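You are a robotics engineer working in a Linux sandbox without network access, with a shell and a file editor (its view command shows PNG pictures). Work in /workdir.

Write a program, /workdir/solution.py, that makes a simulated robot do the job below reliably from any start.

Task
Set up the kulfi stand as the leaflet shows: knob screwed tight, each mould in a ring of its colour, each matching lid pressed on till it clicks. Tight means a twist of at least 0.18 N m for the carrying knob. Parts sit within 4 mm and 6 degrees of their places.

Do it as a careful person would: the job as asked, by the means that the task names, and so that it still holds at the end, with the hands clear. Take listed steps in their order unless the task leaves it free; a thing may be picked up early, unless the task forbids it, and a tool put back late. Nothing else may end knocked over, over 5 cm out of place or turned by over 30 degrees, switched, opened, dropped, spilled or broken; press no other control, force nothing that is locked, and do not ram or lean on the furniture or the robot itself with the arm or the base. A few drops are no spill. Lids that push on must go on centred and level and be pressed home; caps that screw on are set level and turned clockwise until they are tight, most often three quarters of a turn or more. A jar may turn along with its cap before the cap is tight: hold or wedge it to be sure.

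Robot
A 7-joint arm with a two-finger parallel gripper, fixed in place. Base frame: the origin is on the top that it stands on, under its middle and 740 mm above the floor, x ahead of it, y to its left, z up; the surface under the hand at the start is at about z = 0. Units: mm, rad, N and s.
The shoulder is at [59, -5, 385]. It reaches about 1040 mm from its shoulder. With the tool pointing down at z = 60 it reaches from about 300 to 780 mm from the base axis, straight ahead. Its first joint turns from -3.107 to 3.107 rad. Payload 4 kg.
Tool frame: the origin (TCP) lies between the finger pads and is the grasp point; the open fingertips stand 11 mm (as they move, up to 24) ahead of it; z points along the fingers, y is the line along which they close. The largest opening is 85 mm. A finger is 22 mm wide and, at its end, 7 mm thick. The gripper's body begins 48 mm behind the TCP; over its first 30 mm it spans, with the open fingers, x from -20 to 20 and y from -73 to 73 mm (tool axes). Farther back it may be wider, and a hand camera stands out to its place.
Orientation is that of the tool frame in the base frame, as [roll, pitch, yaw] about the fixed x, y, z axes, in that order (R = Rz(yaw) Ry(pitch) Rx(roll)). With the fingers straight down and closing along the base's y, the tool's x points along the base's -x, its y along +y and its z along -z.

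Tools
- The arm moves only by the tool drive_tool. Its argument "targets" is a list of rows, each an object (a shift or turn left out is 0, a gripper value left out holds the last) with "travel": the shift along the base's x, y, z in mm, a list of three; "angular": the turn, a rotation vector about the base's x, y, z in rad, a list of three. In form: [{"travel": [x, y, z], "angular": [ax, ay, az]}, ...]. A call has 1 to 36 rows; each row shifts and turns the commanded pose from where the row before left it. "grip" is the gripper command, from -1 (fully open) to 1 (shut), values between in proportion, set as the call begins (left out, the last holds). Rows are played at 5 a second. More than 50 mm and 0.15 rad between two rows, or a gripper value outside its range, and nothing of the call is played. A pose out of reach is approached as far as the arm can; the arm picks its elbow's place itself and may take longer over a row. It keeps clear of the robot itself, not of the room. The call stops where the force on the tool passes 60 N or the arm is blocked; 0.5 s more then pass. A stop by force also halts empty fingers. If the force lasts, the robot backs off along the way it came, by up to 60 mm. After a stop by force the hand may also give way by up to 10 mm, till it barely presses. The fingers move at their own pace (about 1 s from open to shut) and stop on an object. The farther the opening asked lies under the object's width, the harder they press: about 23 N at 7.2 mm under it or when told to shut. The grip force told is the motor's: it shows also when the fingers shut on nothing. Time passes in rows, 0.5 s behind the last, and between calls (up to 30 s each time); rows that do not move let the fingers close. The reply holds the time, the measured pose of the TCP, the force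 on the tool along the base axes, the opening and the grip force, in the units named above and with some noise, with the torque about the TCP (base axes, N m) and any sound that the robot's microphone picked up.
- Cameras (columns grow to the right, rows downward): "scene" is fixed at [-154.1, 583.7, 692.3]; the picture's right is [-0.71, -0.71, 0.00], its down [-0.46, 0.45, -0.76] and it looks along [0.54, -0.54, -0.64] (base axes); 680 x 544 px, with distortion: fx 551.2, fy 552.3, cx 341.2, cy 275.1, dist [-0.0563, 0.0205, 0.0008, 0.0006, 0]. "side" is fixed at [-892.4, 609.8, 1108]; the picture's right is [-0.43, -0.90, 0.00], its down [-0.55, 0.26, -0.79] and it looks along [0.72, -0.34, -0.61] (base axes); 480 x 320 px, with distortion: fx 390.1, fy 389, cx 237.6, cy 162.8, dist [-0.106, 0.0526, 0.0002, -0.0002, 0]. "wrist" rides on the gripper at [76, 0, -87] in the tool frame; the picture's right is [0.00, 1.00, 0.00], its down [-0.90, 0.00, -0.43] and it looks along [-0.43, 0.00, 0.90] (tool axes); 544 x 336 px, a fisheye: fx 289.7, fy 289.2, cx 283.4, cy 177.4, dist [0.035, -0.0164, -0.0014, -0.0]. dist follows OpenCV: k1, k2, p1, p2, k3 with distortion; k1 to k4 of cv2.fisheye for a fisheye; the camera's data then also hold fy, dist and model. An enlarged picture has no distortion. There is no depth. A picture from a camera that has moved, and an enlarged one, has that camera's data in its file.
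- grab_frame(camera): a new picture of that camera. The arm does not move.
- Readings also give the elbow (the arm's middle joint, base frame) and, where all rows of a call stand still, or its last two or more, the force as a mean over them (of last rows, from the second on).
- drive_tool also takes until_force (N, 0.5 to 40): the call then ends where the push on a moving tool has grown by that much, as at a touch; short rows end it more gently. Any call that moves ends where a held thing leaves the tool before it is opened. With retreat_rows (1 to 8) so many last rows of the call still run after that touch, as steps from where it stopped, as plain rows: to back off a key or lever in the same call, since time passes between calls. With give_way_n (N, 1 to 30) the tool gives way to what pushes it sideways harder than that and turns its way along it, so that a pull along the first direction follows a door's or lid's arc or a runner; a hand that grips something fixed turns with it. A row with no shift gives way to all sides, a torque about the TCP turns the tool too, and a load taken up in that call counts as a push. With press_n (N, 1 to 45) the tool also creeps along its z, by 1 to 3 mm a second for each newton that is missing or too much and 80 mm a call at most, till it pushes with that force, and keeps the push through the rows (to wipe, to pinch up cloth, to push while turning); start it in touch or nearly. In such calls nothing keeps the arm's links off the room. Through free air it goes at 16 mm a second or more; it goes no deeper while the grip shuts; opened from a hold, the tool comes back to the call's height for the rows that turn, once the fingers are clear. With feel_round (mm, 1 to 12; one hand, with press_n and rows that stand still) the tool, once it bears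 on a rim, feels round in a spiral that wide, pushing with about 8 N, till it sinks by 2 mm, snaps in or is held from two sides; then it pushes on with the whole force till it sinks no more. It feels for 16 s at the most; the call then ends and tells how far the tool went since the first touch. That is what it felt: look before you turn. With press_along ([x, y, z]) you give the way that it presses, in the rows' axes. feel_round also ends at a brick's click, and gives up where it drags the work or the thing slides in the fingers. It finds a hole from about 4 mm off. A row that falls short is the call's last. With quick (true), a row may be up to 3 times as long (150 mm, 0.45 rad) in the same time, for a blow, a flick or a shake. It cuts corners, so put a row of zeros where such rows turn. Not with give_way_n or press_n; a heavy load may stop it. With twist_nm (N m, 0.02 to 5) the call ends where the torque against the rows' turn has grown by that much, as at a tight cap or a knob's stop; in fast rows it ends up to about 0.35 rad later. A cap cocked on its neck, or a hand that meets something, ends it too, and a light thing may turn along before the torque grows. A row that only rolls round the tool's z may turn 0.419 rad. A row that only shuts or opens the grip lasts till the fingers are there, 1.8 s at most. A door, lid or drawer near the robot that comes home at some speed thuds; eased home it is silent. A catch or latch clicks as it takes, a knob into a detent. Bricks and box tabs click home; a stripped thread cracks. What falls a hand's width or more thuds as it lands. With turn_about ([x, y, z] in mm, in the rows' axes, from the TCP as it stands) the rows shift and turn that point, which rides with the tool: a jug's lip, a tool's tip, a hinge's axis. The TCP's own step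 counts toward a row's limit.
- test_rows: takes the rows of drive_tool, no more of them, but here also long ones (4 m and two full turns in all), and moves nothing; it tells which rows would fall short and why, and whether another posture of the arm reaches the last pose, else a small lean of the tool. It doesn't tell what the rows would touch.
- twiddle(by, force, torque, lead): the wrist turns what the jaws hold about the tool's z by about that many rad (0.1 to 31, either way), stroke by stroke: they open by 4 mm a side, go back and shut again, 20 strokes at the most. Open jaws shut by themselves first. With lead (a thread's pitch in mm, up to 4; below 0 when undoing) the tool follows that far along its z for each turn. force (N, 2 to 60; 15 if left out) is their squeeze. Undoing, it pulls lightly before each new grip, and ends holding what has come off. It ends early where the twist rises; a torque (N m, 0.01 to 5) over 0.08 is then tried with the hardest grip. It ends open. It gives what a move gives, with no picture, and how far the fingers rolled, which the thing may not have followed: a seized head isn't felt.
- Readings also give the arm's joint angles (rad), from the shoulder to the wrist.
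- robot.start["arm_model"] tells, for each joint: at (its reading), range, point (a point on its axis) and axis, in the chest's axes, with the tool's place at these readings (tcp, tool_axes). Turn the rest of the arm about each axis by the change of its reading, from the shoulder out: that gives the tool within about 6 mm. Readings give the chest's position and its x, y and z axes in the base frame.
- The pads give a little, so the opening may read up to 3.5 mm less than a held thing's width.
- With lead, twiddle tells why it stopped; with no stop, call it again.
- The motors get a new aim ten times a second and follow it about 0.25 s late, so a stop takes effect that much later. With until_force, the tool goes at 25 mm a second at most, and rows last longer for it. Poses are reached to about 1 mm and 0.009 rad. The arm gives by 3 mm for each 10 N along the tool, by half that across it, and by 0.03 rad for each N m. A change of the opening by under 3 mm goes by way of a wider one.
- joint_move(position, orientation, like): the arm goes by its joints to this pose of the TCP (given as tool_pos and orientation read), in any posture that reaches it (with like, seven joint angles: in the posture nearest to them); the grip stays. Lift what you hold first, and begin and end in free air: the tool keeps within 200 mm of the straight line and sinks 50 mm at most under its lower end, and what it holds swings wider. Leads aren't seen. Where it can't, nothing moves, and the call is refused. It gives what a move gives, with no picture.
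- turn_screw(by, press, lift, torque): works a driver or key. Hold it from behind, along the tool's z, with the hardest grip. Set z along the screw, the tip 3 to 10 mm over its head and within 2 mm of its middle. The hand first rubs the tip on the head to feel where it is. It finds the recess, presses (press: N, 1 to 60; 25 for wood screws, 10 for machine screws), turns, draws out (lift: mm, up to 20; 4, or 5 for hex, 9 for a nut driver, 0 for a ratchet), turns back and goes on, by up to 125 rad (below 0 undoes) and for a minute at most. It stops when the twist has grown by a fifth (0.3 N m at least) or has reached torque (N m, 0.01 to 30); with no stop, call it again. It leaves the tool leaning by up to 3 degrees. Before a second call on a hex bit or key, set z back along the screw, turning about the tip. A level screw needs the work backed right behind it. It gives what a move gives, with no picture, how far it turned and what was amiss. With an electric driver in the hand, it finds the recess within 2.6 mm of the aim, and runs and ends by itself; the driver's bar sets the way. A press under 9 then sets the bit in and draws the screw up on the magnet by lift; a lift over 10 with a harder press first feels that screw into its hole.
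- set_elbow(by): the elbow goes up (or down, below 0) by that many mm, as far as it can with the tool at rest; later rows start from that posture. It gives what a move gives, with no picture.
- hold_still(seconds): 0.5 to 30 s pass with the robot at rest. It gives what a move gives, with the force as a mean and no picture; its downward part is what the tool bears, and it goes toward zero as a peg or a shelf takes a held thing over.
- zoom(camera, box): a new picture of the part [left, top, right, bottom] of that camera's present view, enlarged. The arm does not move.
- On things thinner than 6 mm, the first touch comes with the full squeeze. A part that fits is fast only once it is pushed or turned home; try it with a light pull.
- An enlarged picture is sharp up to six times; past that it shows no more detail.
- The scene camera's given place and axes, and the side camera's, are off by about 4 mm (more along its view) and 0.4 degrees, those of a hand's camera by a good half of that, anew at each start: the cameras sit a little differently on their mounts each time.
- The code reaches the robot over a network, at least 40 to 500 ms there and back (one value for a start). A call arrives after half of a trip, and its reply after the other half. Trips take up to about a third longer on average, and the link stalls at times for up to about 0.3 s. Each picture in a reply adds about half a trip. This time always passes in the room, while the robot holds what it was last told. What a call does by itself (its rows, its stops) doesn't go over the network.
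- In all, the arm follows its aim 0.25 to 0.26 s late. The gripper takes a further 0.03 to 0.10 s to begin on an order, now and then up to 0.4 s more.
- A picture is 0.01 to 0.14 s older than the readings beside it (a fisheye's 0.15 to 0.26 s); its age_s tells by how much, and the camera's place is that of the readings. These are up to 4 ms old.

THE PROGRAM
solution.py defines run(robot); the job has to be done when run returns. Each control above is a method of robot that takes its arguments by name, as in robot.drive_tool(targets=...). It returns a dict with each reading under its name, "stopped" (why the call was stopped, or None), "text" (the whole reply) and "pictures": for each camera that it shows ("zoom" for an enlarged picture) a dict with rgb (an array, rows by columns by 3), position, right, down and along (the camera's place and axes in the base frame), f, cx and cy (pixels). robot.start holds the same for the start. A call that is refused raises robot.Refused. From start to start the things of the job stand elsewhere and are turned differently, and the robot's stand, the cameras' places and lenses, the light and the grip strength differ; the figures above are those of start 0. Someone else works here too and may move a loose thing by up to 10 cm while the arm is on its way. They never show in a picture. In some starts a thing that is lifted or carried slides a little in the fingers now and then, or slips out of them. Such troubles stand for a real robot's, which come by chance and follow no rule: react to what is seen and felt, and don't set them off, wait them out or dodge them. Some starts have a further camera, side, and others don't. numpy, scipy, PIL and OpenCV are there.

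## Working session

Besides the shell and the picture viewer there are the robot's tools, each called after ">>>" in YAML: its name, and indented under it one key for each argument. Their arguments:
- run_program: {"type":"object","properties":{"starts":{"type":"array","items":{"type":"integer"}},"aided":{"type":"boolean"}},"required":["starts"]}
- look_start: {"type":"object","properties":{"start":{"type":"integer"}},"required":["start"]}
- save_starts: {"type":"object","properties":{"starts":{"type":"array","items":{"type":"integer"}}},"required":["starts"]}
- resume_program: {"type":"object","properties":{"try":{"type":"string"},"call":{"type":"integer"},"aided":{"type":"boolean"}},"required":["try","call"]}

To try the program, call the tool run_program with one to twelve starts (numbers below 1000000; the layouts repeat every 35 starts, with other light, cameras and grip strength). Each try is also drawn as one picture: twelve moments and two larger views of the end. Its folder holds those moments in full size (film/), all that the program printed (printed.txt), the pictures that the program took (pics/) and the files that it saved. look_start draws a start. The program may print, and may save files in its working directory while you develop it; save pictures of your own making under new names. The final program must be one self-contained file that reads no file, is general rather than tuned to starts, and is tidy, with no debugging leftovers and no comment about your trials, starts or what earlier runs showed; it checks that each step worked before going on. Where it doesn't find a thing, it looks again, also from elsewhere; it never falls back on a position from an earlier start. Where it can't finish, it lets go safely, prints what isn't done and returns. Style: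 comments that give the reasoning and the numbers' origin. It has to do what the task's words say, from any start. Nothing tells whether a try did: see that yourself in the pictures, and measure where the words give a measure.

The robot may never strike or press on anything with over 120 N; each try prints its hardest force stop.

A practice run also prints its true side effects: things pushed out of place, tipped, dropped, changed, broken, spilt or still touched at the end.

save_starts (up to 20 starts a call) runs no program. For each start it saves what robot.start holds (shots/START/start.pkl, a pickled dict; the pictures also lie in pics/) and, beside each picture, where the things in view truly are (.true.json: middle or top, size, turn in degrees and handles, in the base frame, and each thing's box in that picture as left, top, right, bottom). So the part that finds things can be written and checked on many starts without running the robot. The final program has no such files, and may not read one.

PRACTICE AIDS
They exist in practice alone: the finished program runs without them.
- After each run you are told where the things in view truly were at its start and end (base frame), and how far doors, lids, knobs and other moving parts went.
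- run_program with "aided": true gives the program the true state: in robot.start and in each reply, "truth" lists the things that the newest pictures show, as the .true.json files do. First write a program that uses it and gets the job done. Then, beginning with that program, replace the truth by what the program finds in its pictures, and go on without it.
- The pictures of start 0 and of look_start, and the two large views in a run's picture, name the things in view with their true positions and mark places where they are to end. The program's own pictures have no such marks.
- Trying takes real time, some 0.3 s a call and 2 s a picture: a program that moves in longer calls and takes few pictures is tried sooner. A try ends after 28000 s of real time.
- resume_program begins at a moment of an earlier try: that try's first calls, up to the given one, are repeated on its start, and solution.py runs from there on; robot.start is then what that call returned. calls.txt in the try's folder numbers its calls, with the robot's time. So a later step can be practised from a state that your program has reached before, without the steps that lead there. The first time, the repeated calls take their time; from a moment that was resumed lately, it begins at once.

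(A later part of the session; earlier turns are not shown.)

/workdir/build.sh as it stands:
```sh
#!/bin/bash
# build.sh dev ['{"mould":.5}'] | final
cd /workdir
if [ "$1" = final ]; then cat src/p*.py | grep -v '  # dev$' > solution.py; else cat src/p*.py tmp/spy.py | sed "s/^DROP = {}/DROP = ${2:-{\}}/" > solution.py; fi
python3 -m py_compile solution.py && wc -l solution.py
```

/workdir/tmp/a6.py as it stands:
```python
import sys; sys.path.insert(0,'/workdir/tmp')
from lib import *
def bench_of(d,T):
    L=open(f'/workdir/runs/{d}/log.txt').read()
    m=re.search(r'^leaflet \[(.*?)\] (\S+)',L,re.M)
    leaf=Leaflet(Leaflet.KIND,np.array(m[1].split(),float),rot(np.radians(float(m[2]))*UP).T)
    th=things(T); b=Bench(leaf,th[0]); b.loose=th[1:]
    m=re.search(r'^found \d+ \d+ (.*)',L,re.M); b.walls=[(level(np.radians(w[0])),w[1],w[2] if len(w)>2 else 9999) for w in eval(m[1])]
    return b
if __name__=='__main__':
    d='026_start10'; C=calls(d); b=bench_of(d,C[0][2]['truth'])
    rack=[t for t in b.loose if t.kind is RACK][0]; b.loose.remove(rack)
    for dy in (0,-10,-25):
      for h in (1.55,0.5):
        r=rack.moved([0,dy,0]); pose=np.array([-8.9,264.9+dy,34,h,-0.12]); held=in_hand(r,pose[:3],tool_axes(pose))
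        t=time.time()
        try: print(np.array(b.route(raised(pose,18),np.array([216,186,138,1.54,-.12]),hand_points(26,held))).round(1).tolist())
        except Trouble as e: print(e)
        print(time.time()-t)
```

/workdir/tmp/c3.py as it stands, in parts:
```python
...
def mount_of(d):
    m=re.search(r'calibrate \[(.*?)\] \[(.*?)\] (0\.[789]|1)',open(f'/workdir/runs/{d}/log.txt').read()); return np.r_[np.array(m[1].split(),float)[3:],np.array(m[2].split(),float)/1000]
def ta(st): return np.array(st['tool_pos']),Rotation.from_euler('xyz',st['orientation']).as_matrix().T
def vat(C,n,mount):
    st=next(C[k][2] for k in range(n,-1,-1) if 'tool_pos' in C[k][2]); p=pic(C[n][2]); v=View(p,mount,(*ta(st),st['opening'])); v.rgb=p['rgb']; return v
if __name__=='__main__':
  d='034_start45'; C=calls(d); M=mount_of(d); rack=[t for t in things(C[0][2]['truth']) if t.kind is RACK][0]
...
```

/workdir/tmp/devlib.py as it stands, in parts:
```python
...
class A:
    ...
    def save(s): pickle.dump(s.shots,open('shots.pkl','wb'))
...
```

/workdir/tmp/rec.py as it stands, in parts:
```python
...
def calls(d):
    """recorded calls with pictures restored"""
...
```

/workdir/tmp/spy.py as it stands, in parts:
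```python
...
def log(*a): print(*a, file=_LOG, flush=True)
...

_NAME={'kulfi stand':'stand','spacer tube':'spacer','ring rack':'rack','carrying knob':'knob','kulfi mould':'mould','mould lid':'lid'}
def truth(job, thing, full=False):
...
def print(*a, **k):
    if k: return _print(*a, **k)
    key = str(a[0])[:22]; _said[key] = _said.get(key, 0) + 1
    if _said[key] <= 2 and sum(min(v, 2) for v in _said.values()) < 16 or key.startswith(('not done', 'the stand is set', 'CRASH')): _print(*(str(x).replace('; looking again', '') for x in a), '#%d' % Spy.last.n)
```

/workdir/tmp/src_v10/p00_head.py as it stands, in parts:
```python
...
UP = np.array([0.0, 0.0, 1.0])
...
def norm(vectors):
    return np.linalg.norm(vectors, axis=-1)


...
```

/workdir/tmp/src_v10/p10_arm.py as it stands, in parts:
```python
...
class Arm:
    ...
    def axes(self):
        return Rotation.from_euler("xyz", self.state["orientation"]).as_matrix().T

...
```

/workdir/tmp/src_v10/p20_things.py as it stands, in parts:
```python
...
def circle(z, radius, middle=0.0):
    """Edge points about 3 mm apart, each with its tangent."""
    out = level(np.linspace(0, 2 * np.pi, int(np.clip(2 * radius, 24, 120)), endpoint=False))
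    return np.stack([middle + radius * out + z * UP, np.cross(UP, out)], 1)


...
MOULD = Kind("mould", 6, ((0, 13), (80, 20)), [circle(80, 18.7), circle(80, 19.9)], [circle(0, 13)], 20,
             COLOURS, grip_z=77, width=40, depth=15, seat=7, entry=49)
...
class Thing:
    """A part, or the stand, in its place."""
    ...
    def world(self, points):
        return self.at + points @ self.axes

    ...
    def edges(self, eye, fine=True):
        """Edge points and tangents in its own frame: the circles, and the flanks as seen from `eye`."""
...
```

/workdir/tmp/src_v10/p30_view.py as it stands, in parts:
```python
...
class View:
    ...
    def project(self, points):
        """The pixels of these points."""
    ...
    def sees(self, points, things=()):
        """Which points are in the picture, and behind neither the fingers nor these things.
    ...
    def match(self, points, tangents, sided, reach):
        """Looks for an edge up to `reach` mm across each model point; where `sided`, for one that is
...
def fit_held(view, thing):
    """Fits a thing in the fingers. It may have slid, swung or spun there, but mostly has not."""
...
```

```bash
cd /workdir && ./build.sh dev >/dev/null; cd tmp && cat > f1.py <<'E'
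from c3 import *
def held_cases(d,kind='mould'):
    """call numbers of the zooms that measured a held part, with the log line"""
    n=0; out=[]
    for l in open(f'/workdir/runs/{d}/log.txt'):
        m=re.match(r'#(\d+) ',l)
        if m: n=int(m[1])
        if l.startswith('   held') and kind in l: out.append((n,l.strip()))
    return out
if __name__=='__main__':
  for d,lo,hi in (('044_start100',220,300),('044_start116',285,320),('044_start117',250,335),('044_start118',270,345)):
    C=calls(d)
    for n,l in held_cases(d):
        if lo<=n<=hi:
            st=next(C[k][2] for k in range(n,-1,-1) if 'tool_pos' in C[k][2]); tcp,ax=ta(st)
            t=min([t for t in C[n][2]['truth'] if t['name']=='kulfi mould'],key=lambda t:norm(t['centre']-tcp))
            print(d[-3:],n,re.sub(' +',' ',l[12:]),'| true in tool',((t['centre']-tcp)@ax.T).round(1),'tilt',t.get('tilt'),'handtilt %.2f'%np.arccos(-ax[2,2]),'w',st['opening'])
  print({k:v for k,v in t.items()})
E
timeout 250 python3 f1.py
```

```text
100 230 mould moved [-27.79 -0.23 -12.57] axis [ 0.32 -0. 0.19] 0.94 err [11.2, 10.0, -1.2] | true in tool [-13.5   0.4  41.5] tilt 1 handtilt 0.36 w 38.9
100 232 mould moved [12.65 0.01 9.4 ] axis [-0.16 -0. -0.12] 0.90 err [1.5, 5.5, -5.1] | true in tool [-14.1   0.4  42.1] tilt 21 handtilt 0.73 w 38.9
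100 234 mould moved [1.02 0.08 0.58] axis [-0.02 -0. -0.01] 0.86 err [4.6, 4.3, -4.4] | true in tool [-13.7   0.   41.7] tilt 10 handtilt 0.54 w 38.9
100 261 mould moved [3.83 0.37 1.94] axis [-0.07 0.01 -0.04] 0.85 err [-6.2, 0.8, -4.7] | true in tool [-12.5   0.4  41.8] tilt 11 handtilt 0.52 w 38.9
100 290 mould moved [-5.03 0.06 -2.69] axis [ 0.08 -0. 0.04] 0.91 err [-6.5, -5.3, -3.4] | true in tool [-13.2   0.1  42.2] tilt 5 handtilt 0.44 w 38.9
116 289 ould moved [ 0.46 1.05 -0.12] axis [-0.01 -0.01 0. ] 0.79 err [-0.3, -0.8, 0.2] | true in tool [ 9.4 -0.1 43.6] tilt 0 handtilt 0.24 w 39.6
116 305 mould moved [-7.81 -0.04 -0.89] axis [0.07 0.01 0.03] 0.90 err [-4.4, 0.6, -2.4] | true in tool [-14.   -0.4  42.3] tilt 1 handtilt 0.37 w 38.6
117 257 mould moved [-9.7 -0.19 -1.18] axis [0.11 0. 0.05] 0.87 err [-3.8, 2.1, -2.1] | true in tool [-14.   -0.3  43.8] tilt 0 handtilt 0.36 w 39.1
117 293 mould moved [-3.22 -0.74 -1.74] axis [0.04 0. 0.02] 0.90 err [-0.5, 5.5, -3.7] | true in tool [-13.8  -0.6  42.6] tilt 6 handtilt 0.48 w 39.2
117 330 mould moved [2.79 0.35 1.51] axis [-0.04 0. -0.02] 0.89 err [-4.7, -0.1, -3.4] | true in tool [-13.3   0.1  43.5] tilt 10 handtilt 0.52 w 39.2
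118 277 ould moved [-15.25 -0.45 -5.12] axis [0.17 0. 0.06] 0.79 err [-5.7, -6.8, 0.6] | true in tool [-9.2  0.1 44.3] tilt 0 handtilt 0.24 w 38.9
118 280 ould moved [-7.28 0.04 10.79] axis [ 0.01 -0. 0. ] 0.79 err [7.3, 7.9, -14.3] | true in tool [-8.9  0.6 44. ] tilt 11 handtilt 0.43 w 38.9
118 311 ould moved [-8.52 1.19 -4.53] axis [ 0.1 -0. 0.05] 0.83 err [-9.7, -13.1, -13.9] | true in tool [-8.3  0.6 44.4] tilt 13 handtilt 0.44 w 39.3
118 339 ould moved [-18.37 -0.68 -15.98] axis [ 0.24 -0. 0.21] 0.75 err [2.7, 26.3, -13.9] | true in tool [-7.9 -0.6 44.5] tilt 19 handtilt 0.55 w 39.0
{'name': 'kulfi mould', 'centre': [400.0, -58.0, 160.0], 'size': [40.0, 40.0, 80.0], 'yaw': 10.0, 'tilt': 19, 'foot_top_z': [114.0, 206.0]}
```

```bash
cd /workdir/tmp && grep -n "def draw" -A14 a6.py a*.py | head -18; cat > f2.py <<'E'
from f1 import *
ims=[]
for d,n in (('044_start100',230),('044_start116',305),('044_start117',257),('044_start118',277)):
    C=calls(d); M=mount_of(d); v=vat(C,n,M); tcp,ax=v.hand[:2]
    t=min([t for t in C[n][2]['truth'] if t['name']=='kulfi mould'],key=lambda t:norm(t['centre']-tcp))
    th=Thing(MOULD,np.array(t['centre'])-40*UP); f,s=fit_held(v,th)
    print(d,n,'%.2f'%s,f.middle-th.middle,f.axes[2])
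    p=v.project(th.world(th.edges(v.eye)[0])); lo=np.maximum(p.min(0)-45,0).astype(int); hi=(p.max(0)+35).astype(int)
    im=np.clip(v.rgb[lo[1]:hi[1],lo[0]:hi[0]]*1.8,0,255).astype(np.uint8); k=380/im.shape[1]; raw=cv2.resize(im,None,fx=k,fy=k,interpolation=cv2.INTER_CUBIC); im=raw.copy()
    for g,c in ((th,(0,255,255)),(f,(255,0,0))):
        P=g.world(g.edges(v.eye)[0]); P=P[v.sees(P,[g])]
        for q in (v.project(P)-lo+.5)*k-.5: cv2.circle(im,tuple(q.round().astype(int).tolist()),1,c,-1)
    ims.append(np.vstack([cv2.resize(x,(380,440)) for x in (raw,im)]))
Image.fromarray(np.hstack(ims)).save('v.png')
E
timeout 250 python3 f2.py
```

```text
044_start100 230 0.82 [-0.43 -1.4   7.08] [-0.01 -0.02  1.  ]
044_start116 305 0.79 [-0.43 -0.08  0.01] [-0.01 -0.02  1.  ]
044_start117 257 0.86 [-4.44  2.65 -2.45] [ 0.11 -0.07  0.99]
044_start118 277 0.85 [0.85 1.84 7.99] [0.   0.01 1.  ]
```

View /workdir/tmp/v.png

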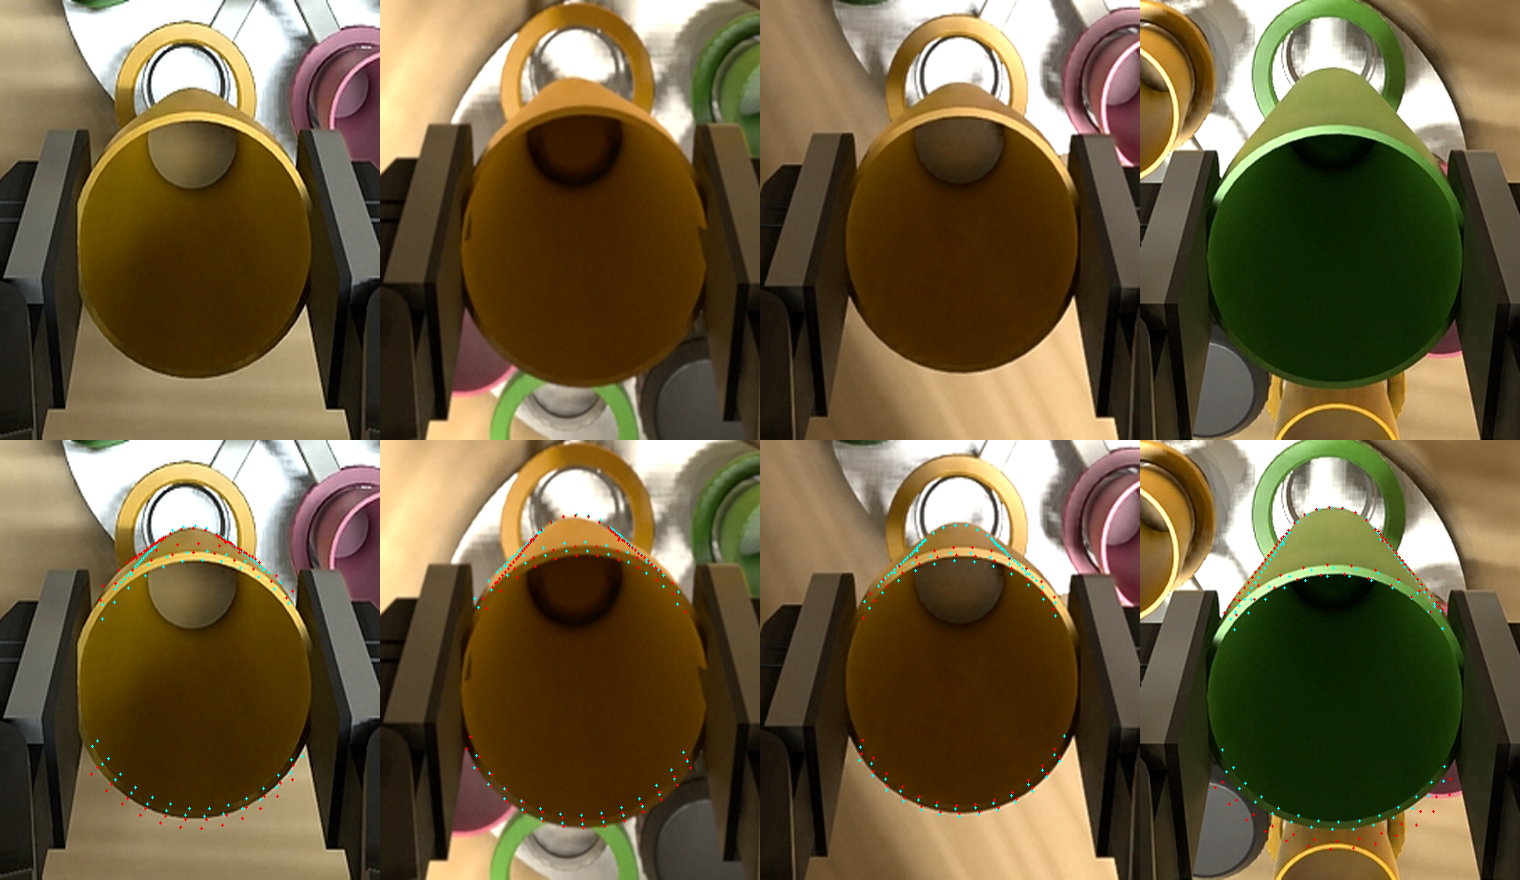

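```bash
cd /workdir && ls && wc -l src/*.py && md5sum tmp/final_v10.py solution.py && cat build.sh
```

```text
__pycache__
build.sh
pics
runs
shots
solution.py
src
start0
tmp
    68 src/p00_head.py
   152 src/p10_arm.py
   169 src/p20_things.py
   194 src/p30_view.py
   367 src/p40_find.py
   209 src/p50_bench.py
   856 src/p60_job.py
  2015 total
b3b6545f76c6413bf6bdf38454898ae9  tmp/final_v10.py
8ce322c360c64b08f11497f085c76b3a  solution.py
#!/bin/bash
# build.sh dev ['{"mould":.5}'] | final
cd /workdir
if [ "$1" = final ]; then cat src/p*.py | grep -v '  # dev$' > solution.py; else cat src/p*.py tmp/spy.py | sed "s/^DROP = {}/DROP = ${2:-{\}}/" > solution.py; fi
python3 -m py_compile solution.py && wc -l solution.py
```

```bash
cd /workdir && cat src/p00_head.py src/p20_things.py src/p30_view.py
```

```text
"""Sets up the kulfi stand: spacer, ring rack, knob, six moulds, six lids, in the leaflet's order.

Everything is found with the hand's camera, by pulling edge models of the parts onto the pictures.
Each part is looked at just before it is gripped, again in the hand just before it is put in,
and once more when it has been let go. A part that was moved or has fallen is searched for, stood
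upright and taken again. Units: mm, rad, N; base frame unless said otherwise.
"""
from contextlib import suppress
from dataclasses import dataclass, field, replace
from itertools import islice, product

import cv2
import numpy as np
from scipy.spatial.transform import Rotation

UP = np.array([0.0, 0.0, 1.0])
SIXTH = np.pi / 3


class Trouble(Exception):
    """A step did not work."""


def rot(vector):
    """The matrix of a rotation vector."""
    return cv2.Rodrigues(np.asarray(vector, float))[0]


def norm(vectors):
    return np.linalg.norm(vectors, axis=-1)


def unit(vectors):
    return vectors / (norm(vectors)[..., None] + 1e-12)


def level(bearing):
    """Level unit vectors with these bearings."""
    return np.stack([np.cos(bearing), np.sin(bearing), np.zeros_like(bearing, float)], -1)


def bearing(vectors):
    return np.arctan2(vectors[..., 1], vectors[..., 0])


def wrap(angle, period=2 * np.pi):
    return (angle + period / 2) % period - period / 2


def block(*ranges):
    """27 points that span a box."""
    return np.stack(np.meshgrid(*(np.linspace(low, high, 3) for low, high in ranges)), -1).reshape(-1, 3)


def best_of(options):
    """Of tuples that begin with a score, the one with the highest."""
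    return max(options, key=lambda option: option[0])


def shifted(pose, by):
    """The pose or point, moved by this vector."""
    return pose + np.pad(by, (0, np.shape(pose)[-1] - 3))


def raised(pose, by):
    """The pose or point, `by` mm higher."""
    return shifted(pose, by * UP)


# ---------------------------------------------------------------- the kit
# Sizes were measured in close pictures. A thing's own frame has its origin in the middle of its
# underside and z along its axis.

def circle(z, radius, middle=0.0):
    """Edge points about 3 mm apart, each with its tangent."""
    out = level(np.linspace(0, 2 * np.pi, int(np.clip(2 * radius, 24, 120)), endpoint=False))
    return np.stack([middle + radius * out + z * UP, np.cross(UP, out)], 1)


def line(start, end):
    """Edge points about 4 mm apart, each with its tangent."""
    points = np.linspace(start, end, int(norm(end - start) / 4) + 2)[1:-1]
    return np.stack([points, 0 * points + unit(end - start)], 1)


RINGS = 62 * level(SIXTH * np.arange(6))    # the rack's rings, and the stand's seats under them
SEAT_TOP = 11


def rings(z, *radii):
    return [circle(z, radius, middle) for middle in RINGS for radius in radii]


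COLOURS = ("pink", "yellow", "green")


@dataclass(frozen=True, eq=False, repr=False)
class Kind:
    """A kind of part: its shape, and how it is gripped and put on the stand."""
    name: str
    count: int
    outline: tuple        # (z, radius) up the round body
    face: list            # the level edges that show from above, all at one height
    edges: list           # further edges, which have others close beside them
    radius: float         # of the room that it takes
    colours: tuple = ("",)
    grip_z: float = 0     # the height at which the pads hold it,
    width: float = 0      # its width there,
    depth: float = 0      # and how far the fingertips reach beyond
    seat: float = 0       # the height of its underside when it is put on the stand,
    entry: float = 0      # and where it can first touch on the way there
    release: float = 8    # how much wider the fingers open to let it go

    @property
    def height(self):
        return self.outline[-1][0]

    @property
    def lying(self):
        """How far its axis leans when it lies on its foot's edge and its widest part."""
        z, radius = max(self.outline, key=lambda point: point[1])
        return np.pi / 2 - np.arctan2(radius - self.outline[0][1], z)


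STAND = Kind("stand", 1, ((7, 6.5), (72, 6.5), (74, 4), (87, 3.5)),
             [circle(7, 85.1)], rings(SEAT_TOP, 15.85) + [circle(87, 3.1)], 85)
SPACER = Kind("spacer", 1, ((0, 12), (36, 12)), [circle(36, 11.85), circle(36, 8.2)], [circle(0, 11.5)], 12,
              ("white",), grip_z=28, width=24, depth=10, seat=7, entry=87)
RACK = Kind("rack", 1, ((6, 13), (30, 13)), rings(6, 24.85, 18.8), [circle(30, 12.95)], 87,
            grip_z=20, width=26, depth=9, seat=43, entry=87)
KNOB = Kind("knob", 1, ((0, 11), (14, 11), (22, 8), (34, 8), (41, 15), (53, 15), (57, 12)),
            [circle(53, 14.95)], [circle(57, 11.55), circle(41, 15), circle(0, 10.8)], 15,
            ("black",), grip_z=47, width=30, depth=10, seat=80, entry=87)
MOULD = Kind("mould", 6, ((0, 13), (80, 20)), [circle(80, 18.7), circle(80, 19.9)], [circle(0, 13)], 20,
             COLOURS, grip_z=77, width=40, depth=15, seat=7, entry=49)
LID = Kind("lid", 6, ((0, 23), (12, 23), (13, 22)), [circle(12.7, 22.35)], [circle(0, 22.9), circle(0, 20.4)], 23,
           COLOURS, grip_z=7, width=46, depth=4.3, seat=77, entry=87, release=5)    # lids are only 16 mm apart
PARTS = (SPACER, RACK, KNOB, MOULD, LID)    # in the leaflet's order


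# The robot's own base plate (a box: middle, half sizes) and its foot, column and mast (posts:
# middle of the lower end, radius, height), as measured in the pictures.
PLATE = np.array([10, 41, 84.5]), np.array([110, 176, 17])
POSTS = ((0, 0, 0), 135, 68), ((60, 0, 100), 60, 350), ((-40, 160, 100), 40, 800)


def signed_distance(beyond):
    """From a body, given how far a point is beyond each of its pairs of faces; below 0 inside."""
    return norm(np.maximum(beyond, 0)) + np.minimum(beyond.max(-1), 0)


def cylinder_distance(points, radius, height):
    return signed_distance(np.stack([norm(points[..., :2]) - radius,
                                     np.abs(points[..., 2] - height / 2) - height / 2], -1))


def robot_distance(points):
    return np.min([signed_distance(np.abs(points - PLATE[0]) - PLATE[1]),
                   *(cylinder_distance(points - foot, radius, height) for foot, radius, height in POSTS)], 0)


@dataclass(eq=False)
class Thing:
    """A part, or the stand, in its place."""
    kind: Kind
    at: np.ndarray
    axes: np.ndarray = field(default_factory=lambda: np.eye(3))    # its x, y and z, as rows
    colour: str = ""

    def __str__(self):
        return f"{self.colour} {self.kind.name}".strip()

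    def world(self, points):
        return self.at + points @ self.axes

    def own(self, points):
        return (points - self.at) @ self.axes.T

    @property
    def middle(self):
        return self.world(UP * self.kind.height / 2)

    @property
    def turn(self):
        return bearing(self.axes[0])

    @property
    def lowest(self):
        z, radius = np.transpose(self.kind.outline)
        return self.at[2] + np.min(z * self.axes[2, 2] - radius * norm(self.axes[2, :2]))

    @property
    def standing(self):
        """Whether it is upright on the table."""
        return self.axes[2, 2] > 0.99 and abs(self.at[2]) < 3.5

    def leaning(self, lean, toward, middle):
        """A copy with its middle there and its top leaning toward this bearing."""
        axes = rot(lean * level(toward + np.pi / 2)).T
        return replace(self, at=middle - axes[2] * self.kind.height / 2, axes=axes)

    def moved(self, shift, turn=(0, 0, 0), about=None):
        """A copy, turned (by default about its origin) and shifted."""
        about, matrix = self.at if about is None else about, rot(turn).T
        return replace(self, at=about + shift + (self.at - about) @ matrix, axes=self.axes @ matrix)

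    def edges(self, eye, fine=True):
        """Edge points and tangents in its own frame: the circles, and the flanks as seen from `eye`."""
        eye, found = self.own(eye), self.kind.face + (self.kind.edges if fine or self.axes[2, 2] < 0.9 else [])
        for (z0, r0), (z1, r1) in zip(self.kind.outline, self.kind.outline[1:]):
            # A line of sight grazes a cone where its normal is square to that line.
            cosine = (r0 + (r1 - r0) * (eye[2] - z0) / (z1 - z0)) / (norm(eye[:2]) + 1e-6)
            if z1 - z0 > 10 and abs(cosine) < 0.95:
                for side in (-1, 1):
                    out = level(bearing(eye) + side * np.arccos(cosine))
                    found = found + [line(r0 * out + z0 * UP, r1 * out + z1 * UP)]
        return np.concatenate(found).transpose(1, 0, 2)

    def hides(self, points, eye):
        """Which points lie behind its body, taken a little smaller so as not to hide its own edges."""
        z, radius = np.transpose(self.kind.outline)
        points, half = self.own(points), UP * self.kind.height / 2
        sight = unit(self.own(eye) - points)
        along = ((half - points) * sight).sum(1)[:, None] + np.linspace(-1, 1, 24) * np.hypot(half[2], radius.max())
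        probes = points[:, None] + sight[:, None] * along[..., None]
        room = np.interp(probes[..., 2], np.clip(z, z[0] + 1, z[-1] - 1), radius - 0.7, 0, 0)
        return ((norm(probes[..., :2]) < room) & (along > 0)).any(1)

    def distance(self, points):
        """From its surface; a stand or a rack counts as a disc round its body."""
        points, kind = self.own(points), self.kind
        body = cylinder_distance(points, np.interp(points[..., 2], *np.transpose(kind.outline)), kind.height)
        return np.minimum(body, cylinder_distance(points, kind.radius, 8)) if kind in (STAND, RACK) else body

    def corners(self):
        return self.world(np.concatenate([circle(*point)[::3, 0] for point in self.kind.outline]))


# ---------------------------------------------------------------- pictures

EDGE = 0.008    # the least slope, in log colour per pixel, that stands out from the wood's grain
MOUNT_ERROR = (3, 3, 4, 0.005, 0.005, 0.005)    # how far the hand's camera may sit off its given place


class View:
    """A picture with its camera model. `mount` corrects the camera's given place: a shift and a
    turn, both in the camera's own axes. `hand` is (TCP, tool axes, opening) for the hand's camera."""

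    def __init__(self, picture, mount=np.zeros(6), hand=None):
        self.given = (np.array(picture["position"], float),
                      np.array([picture[k] for k in ("right", "down", "along")], float))
        self.f = np.array([picture["f"], picture.get("fy", picture["f"])])
        self.c = np.array([picture["cx"], picture["cy"]])
        self.model, self.dist, self.hand = picture.get("model"), picture.get("dist"), hand
        self.remount(mount)
        # Logarithms make an edge as strong in shade as in light; the offset tames dark grain.
        # Brightness counts half, since shadows and grain change little else.
        image = cv2.GaussianBlur(np.log(picture["rgb"].astype(np.float32) + 14), (0, 0), 0.6)
        self.image = image - image.mean(-1, keepdims=True) / 2
        self.size = np.array(image.shape[1::-1])
        self.table = np.ones(image.shape[:2], np.uint8)    # where the table is in sight
        if hand:
            for side in (1, -1):
                sections = hand[0] + finger(hand[2]) * [1.1, side, 1] @ hand[1]
                for pair in zip(sections[:-1], sections[1:]):
                    self.blank(np.concatenate(pair))
        self.table = cv2.erode(self.table, np.ones((7, 7), np.uint8), borderValue=0)
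        self.clear = self.table.copy()                     # where the fingers hide nothing
        self.blank(PLATE[0] + PLATE[1] * block(*[(-1, 1)] * 3))
        for foot, radius, height in POSTS:
            self.blank(np.concatenate([circle(z, radius, foot)[::8, 0] for z in (0, height)]))

    def blank(self, corners):
        """Marks the convex body with these corners as hiding the table."""
        points = np.linspace(corners[:, None], corners[None], 12).reshape(-1, 3)
        points = points[(points - self.eye) @ self.axes[2] > 10]
        if len(points):
            cv2.fillConvexPoly(self.table, cv2.convexHull(self.project(points).astype(np.int32)), 0)

    def remount(self, mount):
        position, axes = self.given
        self.eye = position + mount[:3] @ axes
        self.axes = rot(mount[3:]).T @ axes

    def project(self, points):
        """The pixels of these points."""
        x, y, z = np.moveaxis((points - self.eye) @ self.axes.T, -1, 0)
        if self.model == "fisheye":
            r = np.hypot(x, y) + 1e-9
            angle = np.minimum(np.arctan2(r, z), 1.5)
            gain = angle * np.polyval([*self.dist[::-1], 1], angle ** 2) / r
        else:
            gain = 1 / np.maximum(z, 1e-3)    # an enlarged picture has no distortion
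        return np.clip(np.stack([x * gain, y * gain], -1) * self.f + self.c, -1e4, 1e4)

    def sample(self, pixels, image=None):
        grid = pixels.astype(np.float32)
        out = cv2.remap(self.image if image is None else image, grid if grid.ndim == 3 else grid[None],
                        None, cv2.INTER_LINEAR)
        return out if grid.ndim == 3 else out[0]

    def sees(self, points, things=()):
        """Which points are in the picture, and behind neither the fingers nor these things.
        What hides the table is taken to hide only low points."""
        pixels = self.project(points)
        seen = np.where(points[:, 2] < 50, self.sample(pixels, self.table), self.sample(pixels, self.clear)) > 0
        for thing in things:
            aside = norm(np.cross(unit(points - self.eye), thing.middle - self.eye))
            near = seen & (aside < 50)
            if near.any():
                seen[near] = ~thing.hides(points[near], self.eye)
        return seen

    def match(self, points, tangents, sided, reach):
        """Looks for an edge up to `reach` mm across each model point; where `sided`, for one that is
        brighter on its right. Returns the pixels found, the normals, the edges' slopes and the pixels per mm."""
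        pixels = self.project(points)
        along = unit(self.project(points + 0.2 * tangents) - pixels)
        normal = np.stack([-along[:, 1], along[:, 0]], -1)
        scale = self.f[0] / norm(points - self.eye)
        span = np.maximum(reach * scale, 1.5)
        n = int(np.clip(np.ceil(span.max() * 1.5), 4, 40))
        steps = np.linspace(-1, 1, 2 * n + 1)
        line = pixels[:, None] + normal[:, None] * (span[:, None] * steps)[..., None]
        # Colour difference across the edge, averaged over three places along it.
        slope = sum(self.sample(line + (0.75 * normal + s * along)[:, None])
                    - self.sample(line + (s * along - 0.75 * normal)[:, None]) for s in (-1.2, 0, 1.2))
        slope = np.sqrt((slope ** 2).mean(-1)) / 4.5 * ~(sided[:, None] & (slope.sum(-1) < 0))
        peak = np.zeros_like(slope)
        peak[:, 1:-1] = (slope[:, 1:-1] >= slope[:, :-2]) & (slope[:, 1:-1] > slope[:, 2:])
        # The square root and the bell let a near, weaker edge win over a far, stronger one.
        best = np.clip((peak * np.sqrt(slope) * np.exp(-steps ** 2)).argmax(1), 1, 2 * n - 1)
        row = np.arange(len(points))
        a, b, c = (slope[row, best + k] for k in (-1, 0, 1))
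        between = np.clip((a - c) / np.minimum(2 * (a - 2 * b + c), -1e-9), -0.5, 0.5)
        found = pixels + normal * (span * (best + between - n) / n)[:, None]
        return found, normal, b * peak[row, best], scale


def fit(views, build, prior, reaches, others=(), remount=False):
    """Pulls the edges of the things `build(values)` onto the pictures' edges, from values of 0.

    `prior` is how large each value is expected to be, `reaches` how far (mm) to look for edges,
    from coarse to fine; `others` may hide edges. With `remount` the last six values are the camera's mount.
    Returns the values and the share of the edge points in sight that lie on an edge."""
    prior = np.array(prior, float)
    values, share = np.zeros(len(prior)), 0.0

    def misfits(values, matches):
        things, out = build(values), []
        for view, points, keep, found, normal, scale in matches:
            if remount:
                view.remount(values[-6:])
            points = np.concatenate([thing.world(own) for thing, own in zip(things, points)])[keep]
            out.append(((view.project(points) - found) * normal).sum(1) / scale)
        return np.concatenate(out)

    rounds = [reach for reach in reaches for _ in range(4)]
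    while rounds:
        reach = rounds.pop(0)
        things, matches, slopes = build(values), [], []
        for view in views:
            if remount:
                view.remount(values[-6:])
            own, tangents = zip(*(thing.edges(view.eye, fine=reach < 2.5) for thing in things))
            points = np.concatenate([thing.world(p) for thing, p in zip(things, own)])
            tangents = np.concatenate([t @ thing.axes for thing, t in zip(things, tangents)])
            # A seat has three edges within 3 mm; the one modelled lies between its dark wall and its bright top.
            sided = np.concatenate([(thing.kind is STAND) & (p[:, 2] == SEAT_TOP) for thing, p in zip(things, own)])
            keep = view.sees(points, [*things, *others])
            if keep.sum() >= 12:
                found, normal, slope, scale = view.match(points[keep], tangents[keep], sided[keep], reach)
                matches.append((view, own, keep, found, normal, scale))
                slopes.append(slope)
        if not matches:
            return values, 0.0
        slope = np.concatenate(slopes)
        # An edge is placed to about half a pixel, and the models hold to about a quarter mm.
        noise = np.hypot(0.5 / np.concatenate([match[-1] for match in matches]), 0.25)
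        misfit = misfits(values, matches)
        jacobian = np.stack([(misfits(values + 1e-3 * step, matches) - misfit) / 1e-3
                             for step in np.diag(prior)], 1)
        move = np.zeros(len(values))
        for _ in range(4):
            left = (misfit + jacobian @ move) / np.hypot(noise, 0.3 * reach)
            weight = np.clip(slope / EDGE - 0.5, 0, 1) / (1 + left ** 2) ** 2
            weighted = jacobian.T * (weight / noise ** 2 / 4)    # neighbours share their errors
            move = -np.linalg.solve(weighted @ jacobian + np.eye(len(values)),
                                    weighted @ misfit + values / prior)
        values = values + move * prior
        if np.abs(jacobian @ move).mean() < 0.04 * reach:    # settled: on to the next reach
            rounds = [r for r in rounds if r < reach]
        share = np.mean((slope > EDGE) & (np.abs(misfit + jacobian @ move) < 1.5 * noise))
    return values, share


def fit_standing(views, thing, reaches, others=()):
    """Fits where a thing stands and how it is turned."""
    def build(v):
        return [thing.moved([v[0], v[1], 0], v[2] * UP)]
    values, share = fit(views, build, [2 * reaches[0], 2 * reaches[0], 0.1], reaches, others)
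    return build(values)[0], share


def fit_free(views, thing, reaches, others=()):
    """Fits a thing that may lie anyhow."""
    def build(v):
        return [thing.moved(v[:3], v[3:], thing.middle)]
    values, share = fit(views, build, [reaches[0]] * 3 + [0.25] * 3, reaches, others)
    return build(values)[0], share


def fit_held(view, thing):
    """Fits a thing in the fingers. It may have slid, swung or spun there, but mostly has not."""
    pivot, axes = thing.world(UP * thing.kind.grip_z), view.hand[1]

    def attempt(slid=0, swung=0, spun=0, aside=0, reaches=(6, 3, 1.5, 1, 0.7)):
        def build(v):
            return [thing.moved(v[:3] - slid * UP + aside * axes[0], (v[3:] + [0, swung, spun]) @ axes, pivot)]
        # One picture shows distance poorly, so the height is held to the value tried.
        prior = [reaches[0] / 1.5] * 2 + [0.15 + 0.7 * (slid != 0), 0.015, 0.08, 0.08]
        values, share = fit([view], build, prior, reaches)
        return share - 0.1 * (slid != 0) - 0.1 * abs(swung) - 0.005 * reaches[0], build(values)[0], share

    guesses = product((0, 3, 6, 9, 13, -4, -8), (0, -0.15, 0.15, -0.35, 0.35))
    best = best_of([attempt(reaches=(3, 1.5, 1, 0.7)), *(attempt(*guess) for guess in guesses)])
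    # The rack's rings have to be hit to within their width, which may take many more guesses.
    for guess in np.random.default_rng(0).uniform([-6, -0.45, -0.3, -11], [15, 0.45, 0.3, 11], (800, 4)):
        if thing.kind is RACK and best[2] < 0.65:
            best = best_of([best, attempt(*guess)])
    return best[1:]
```

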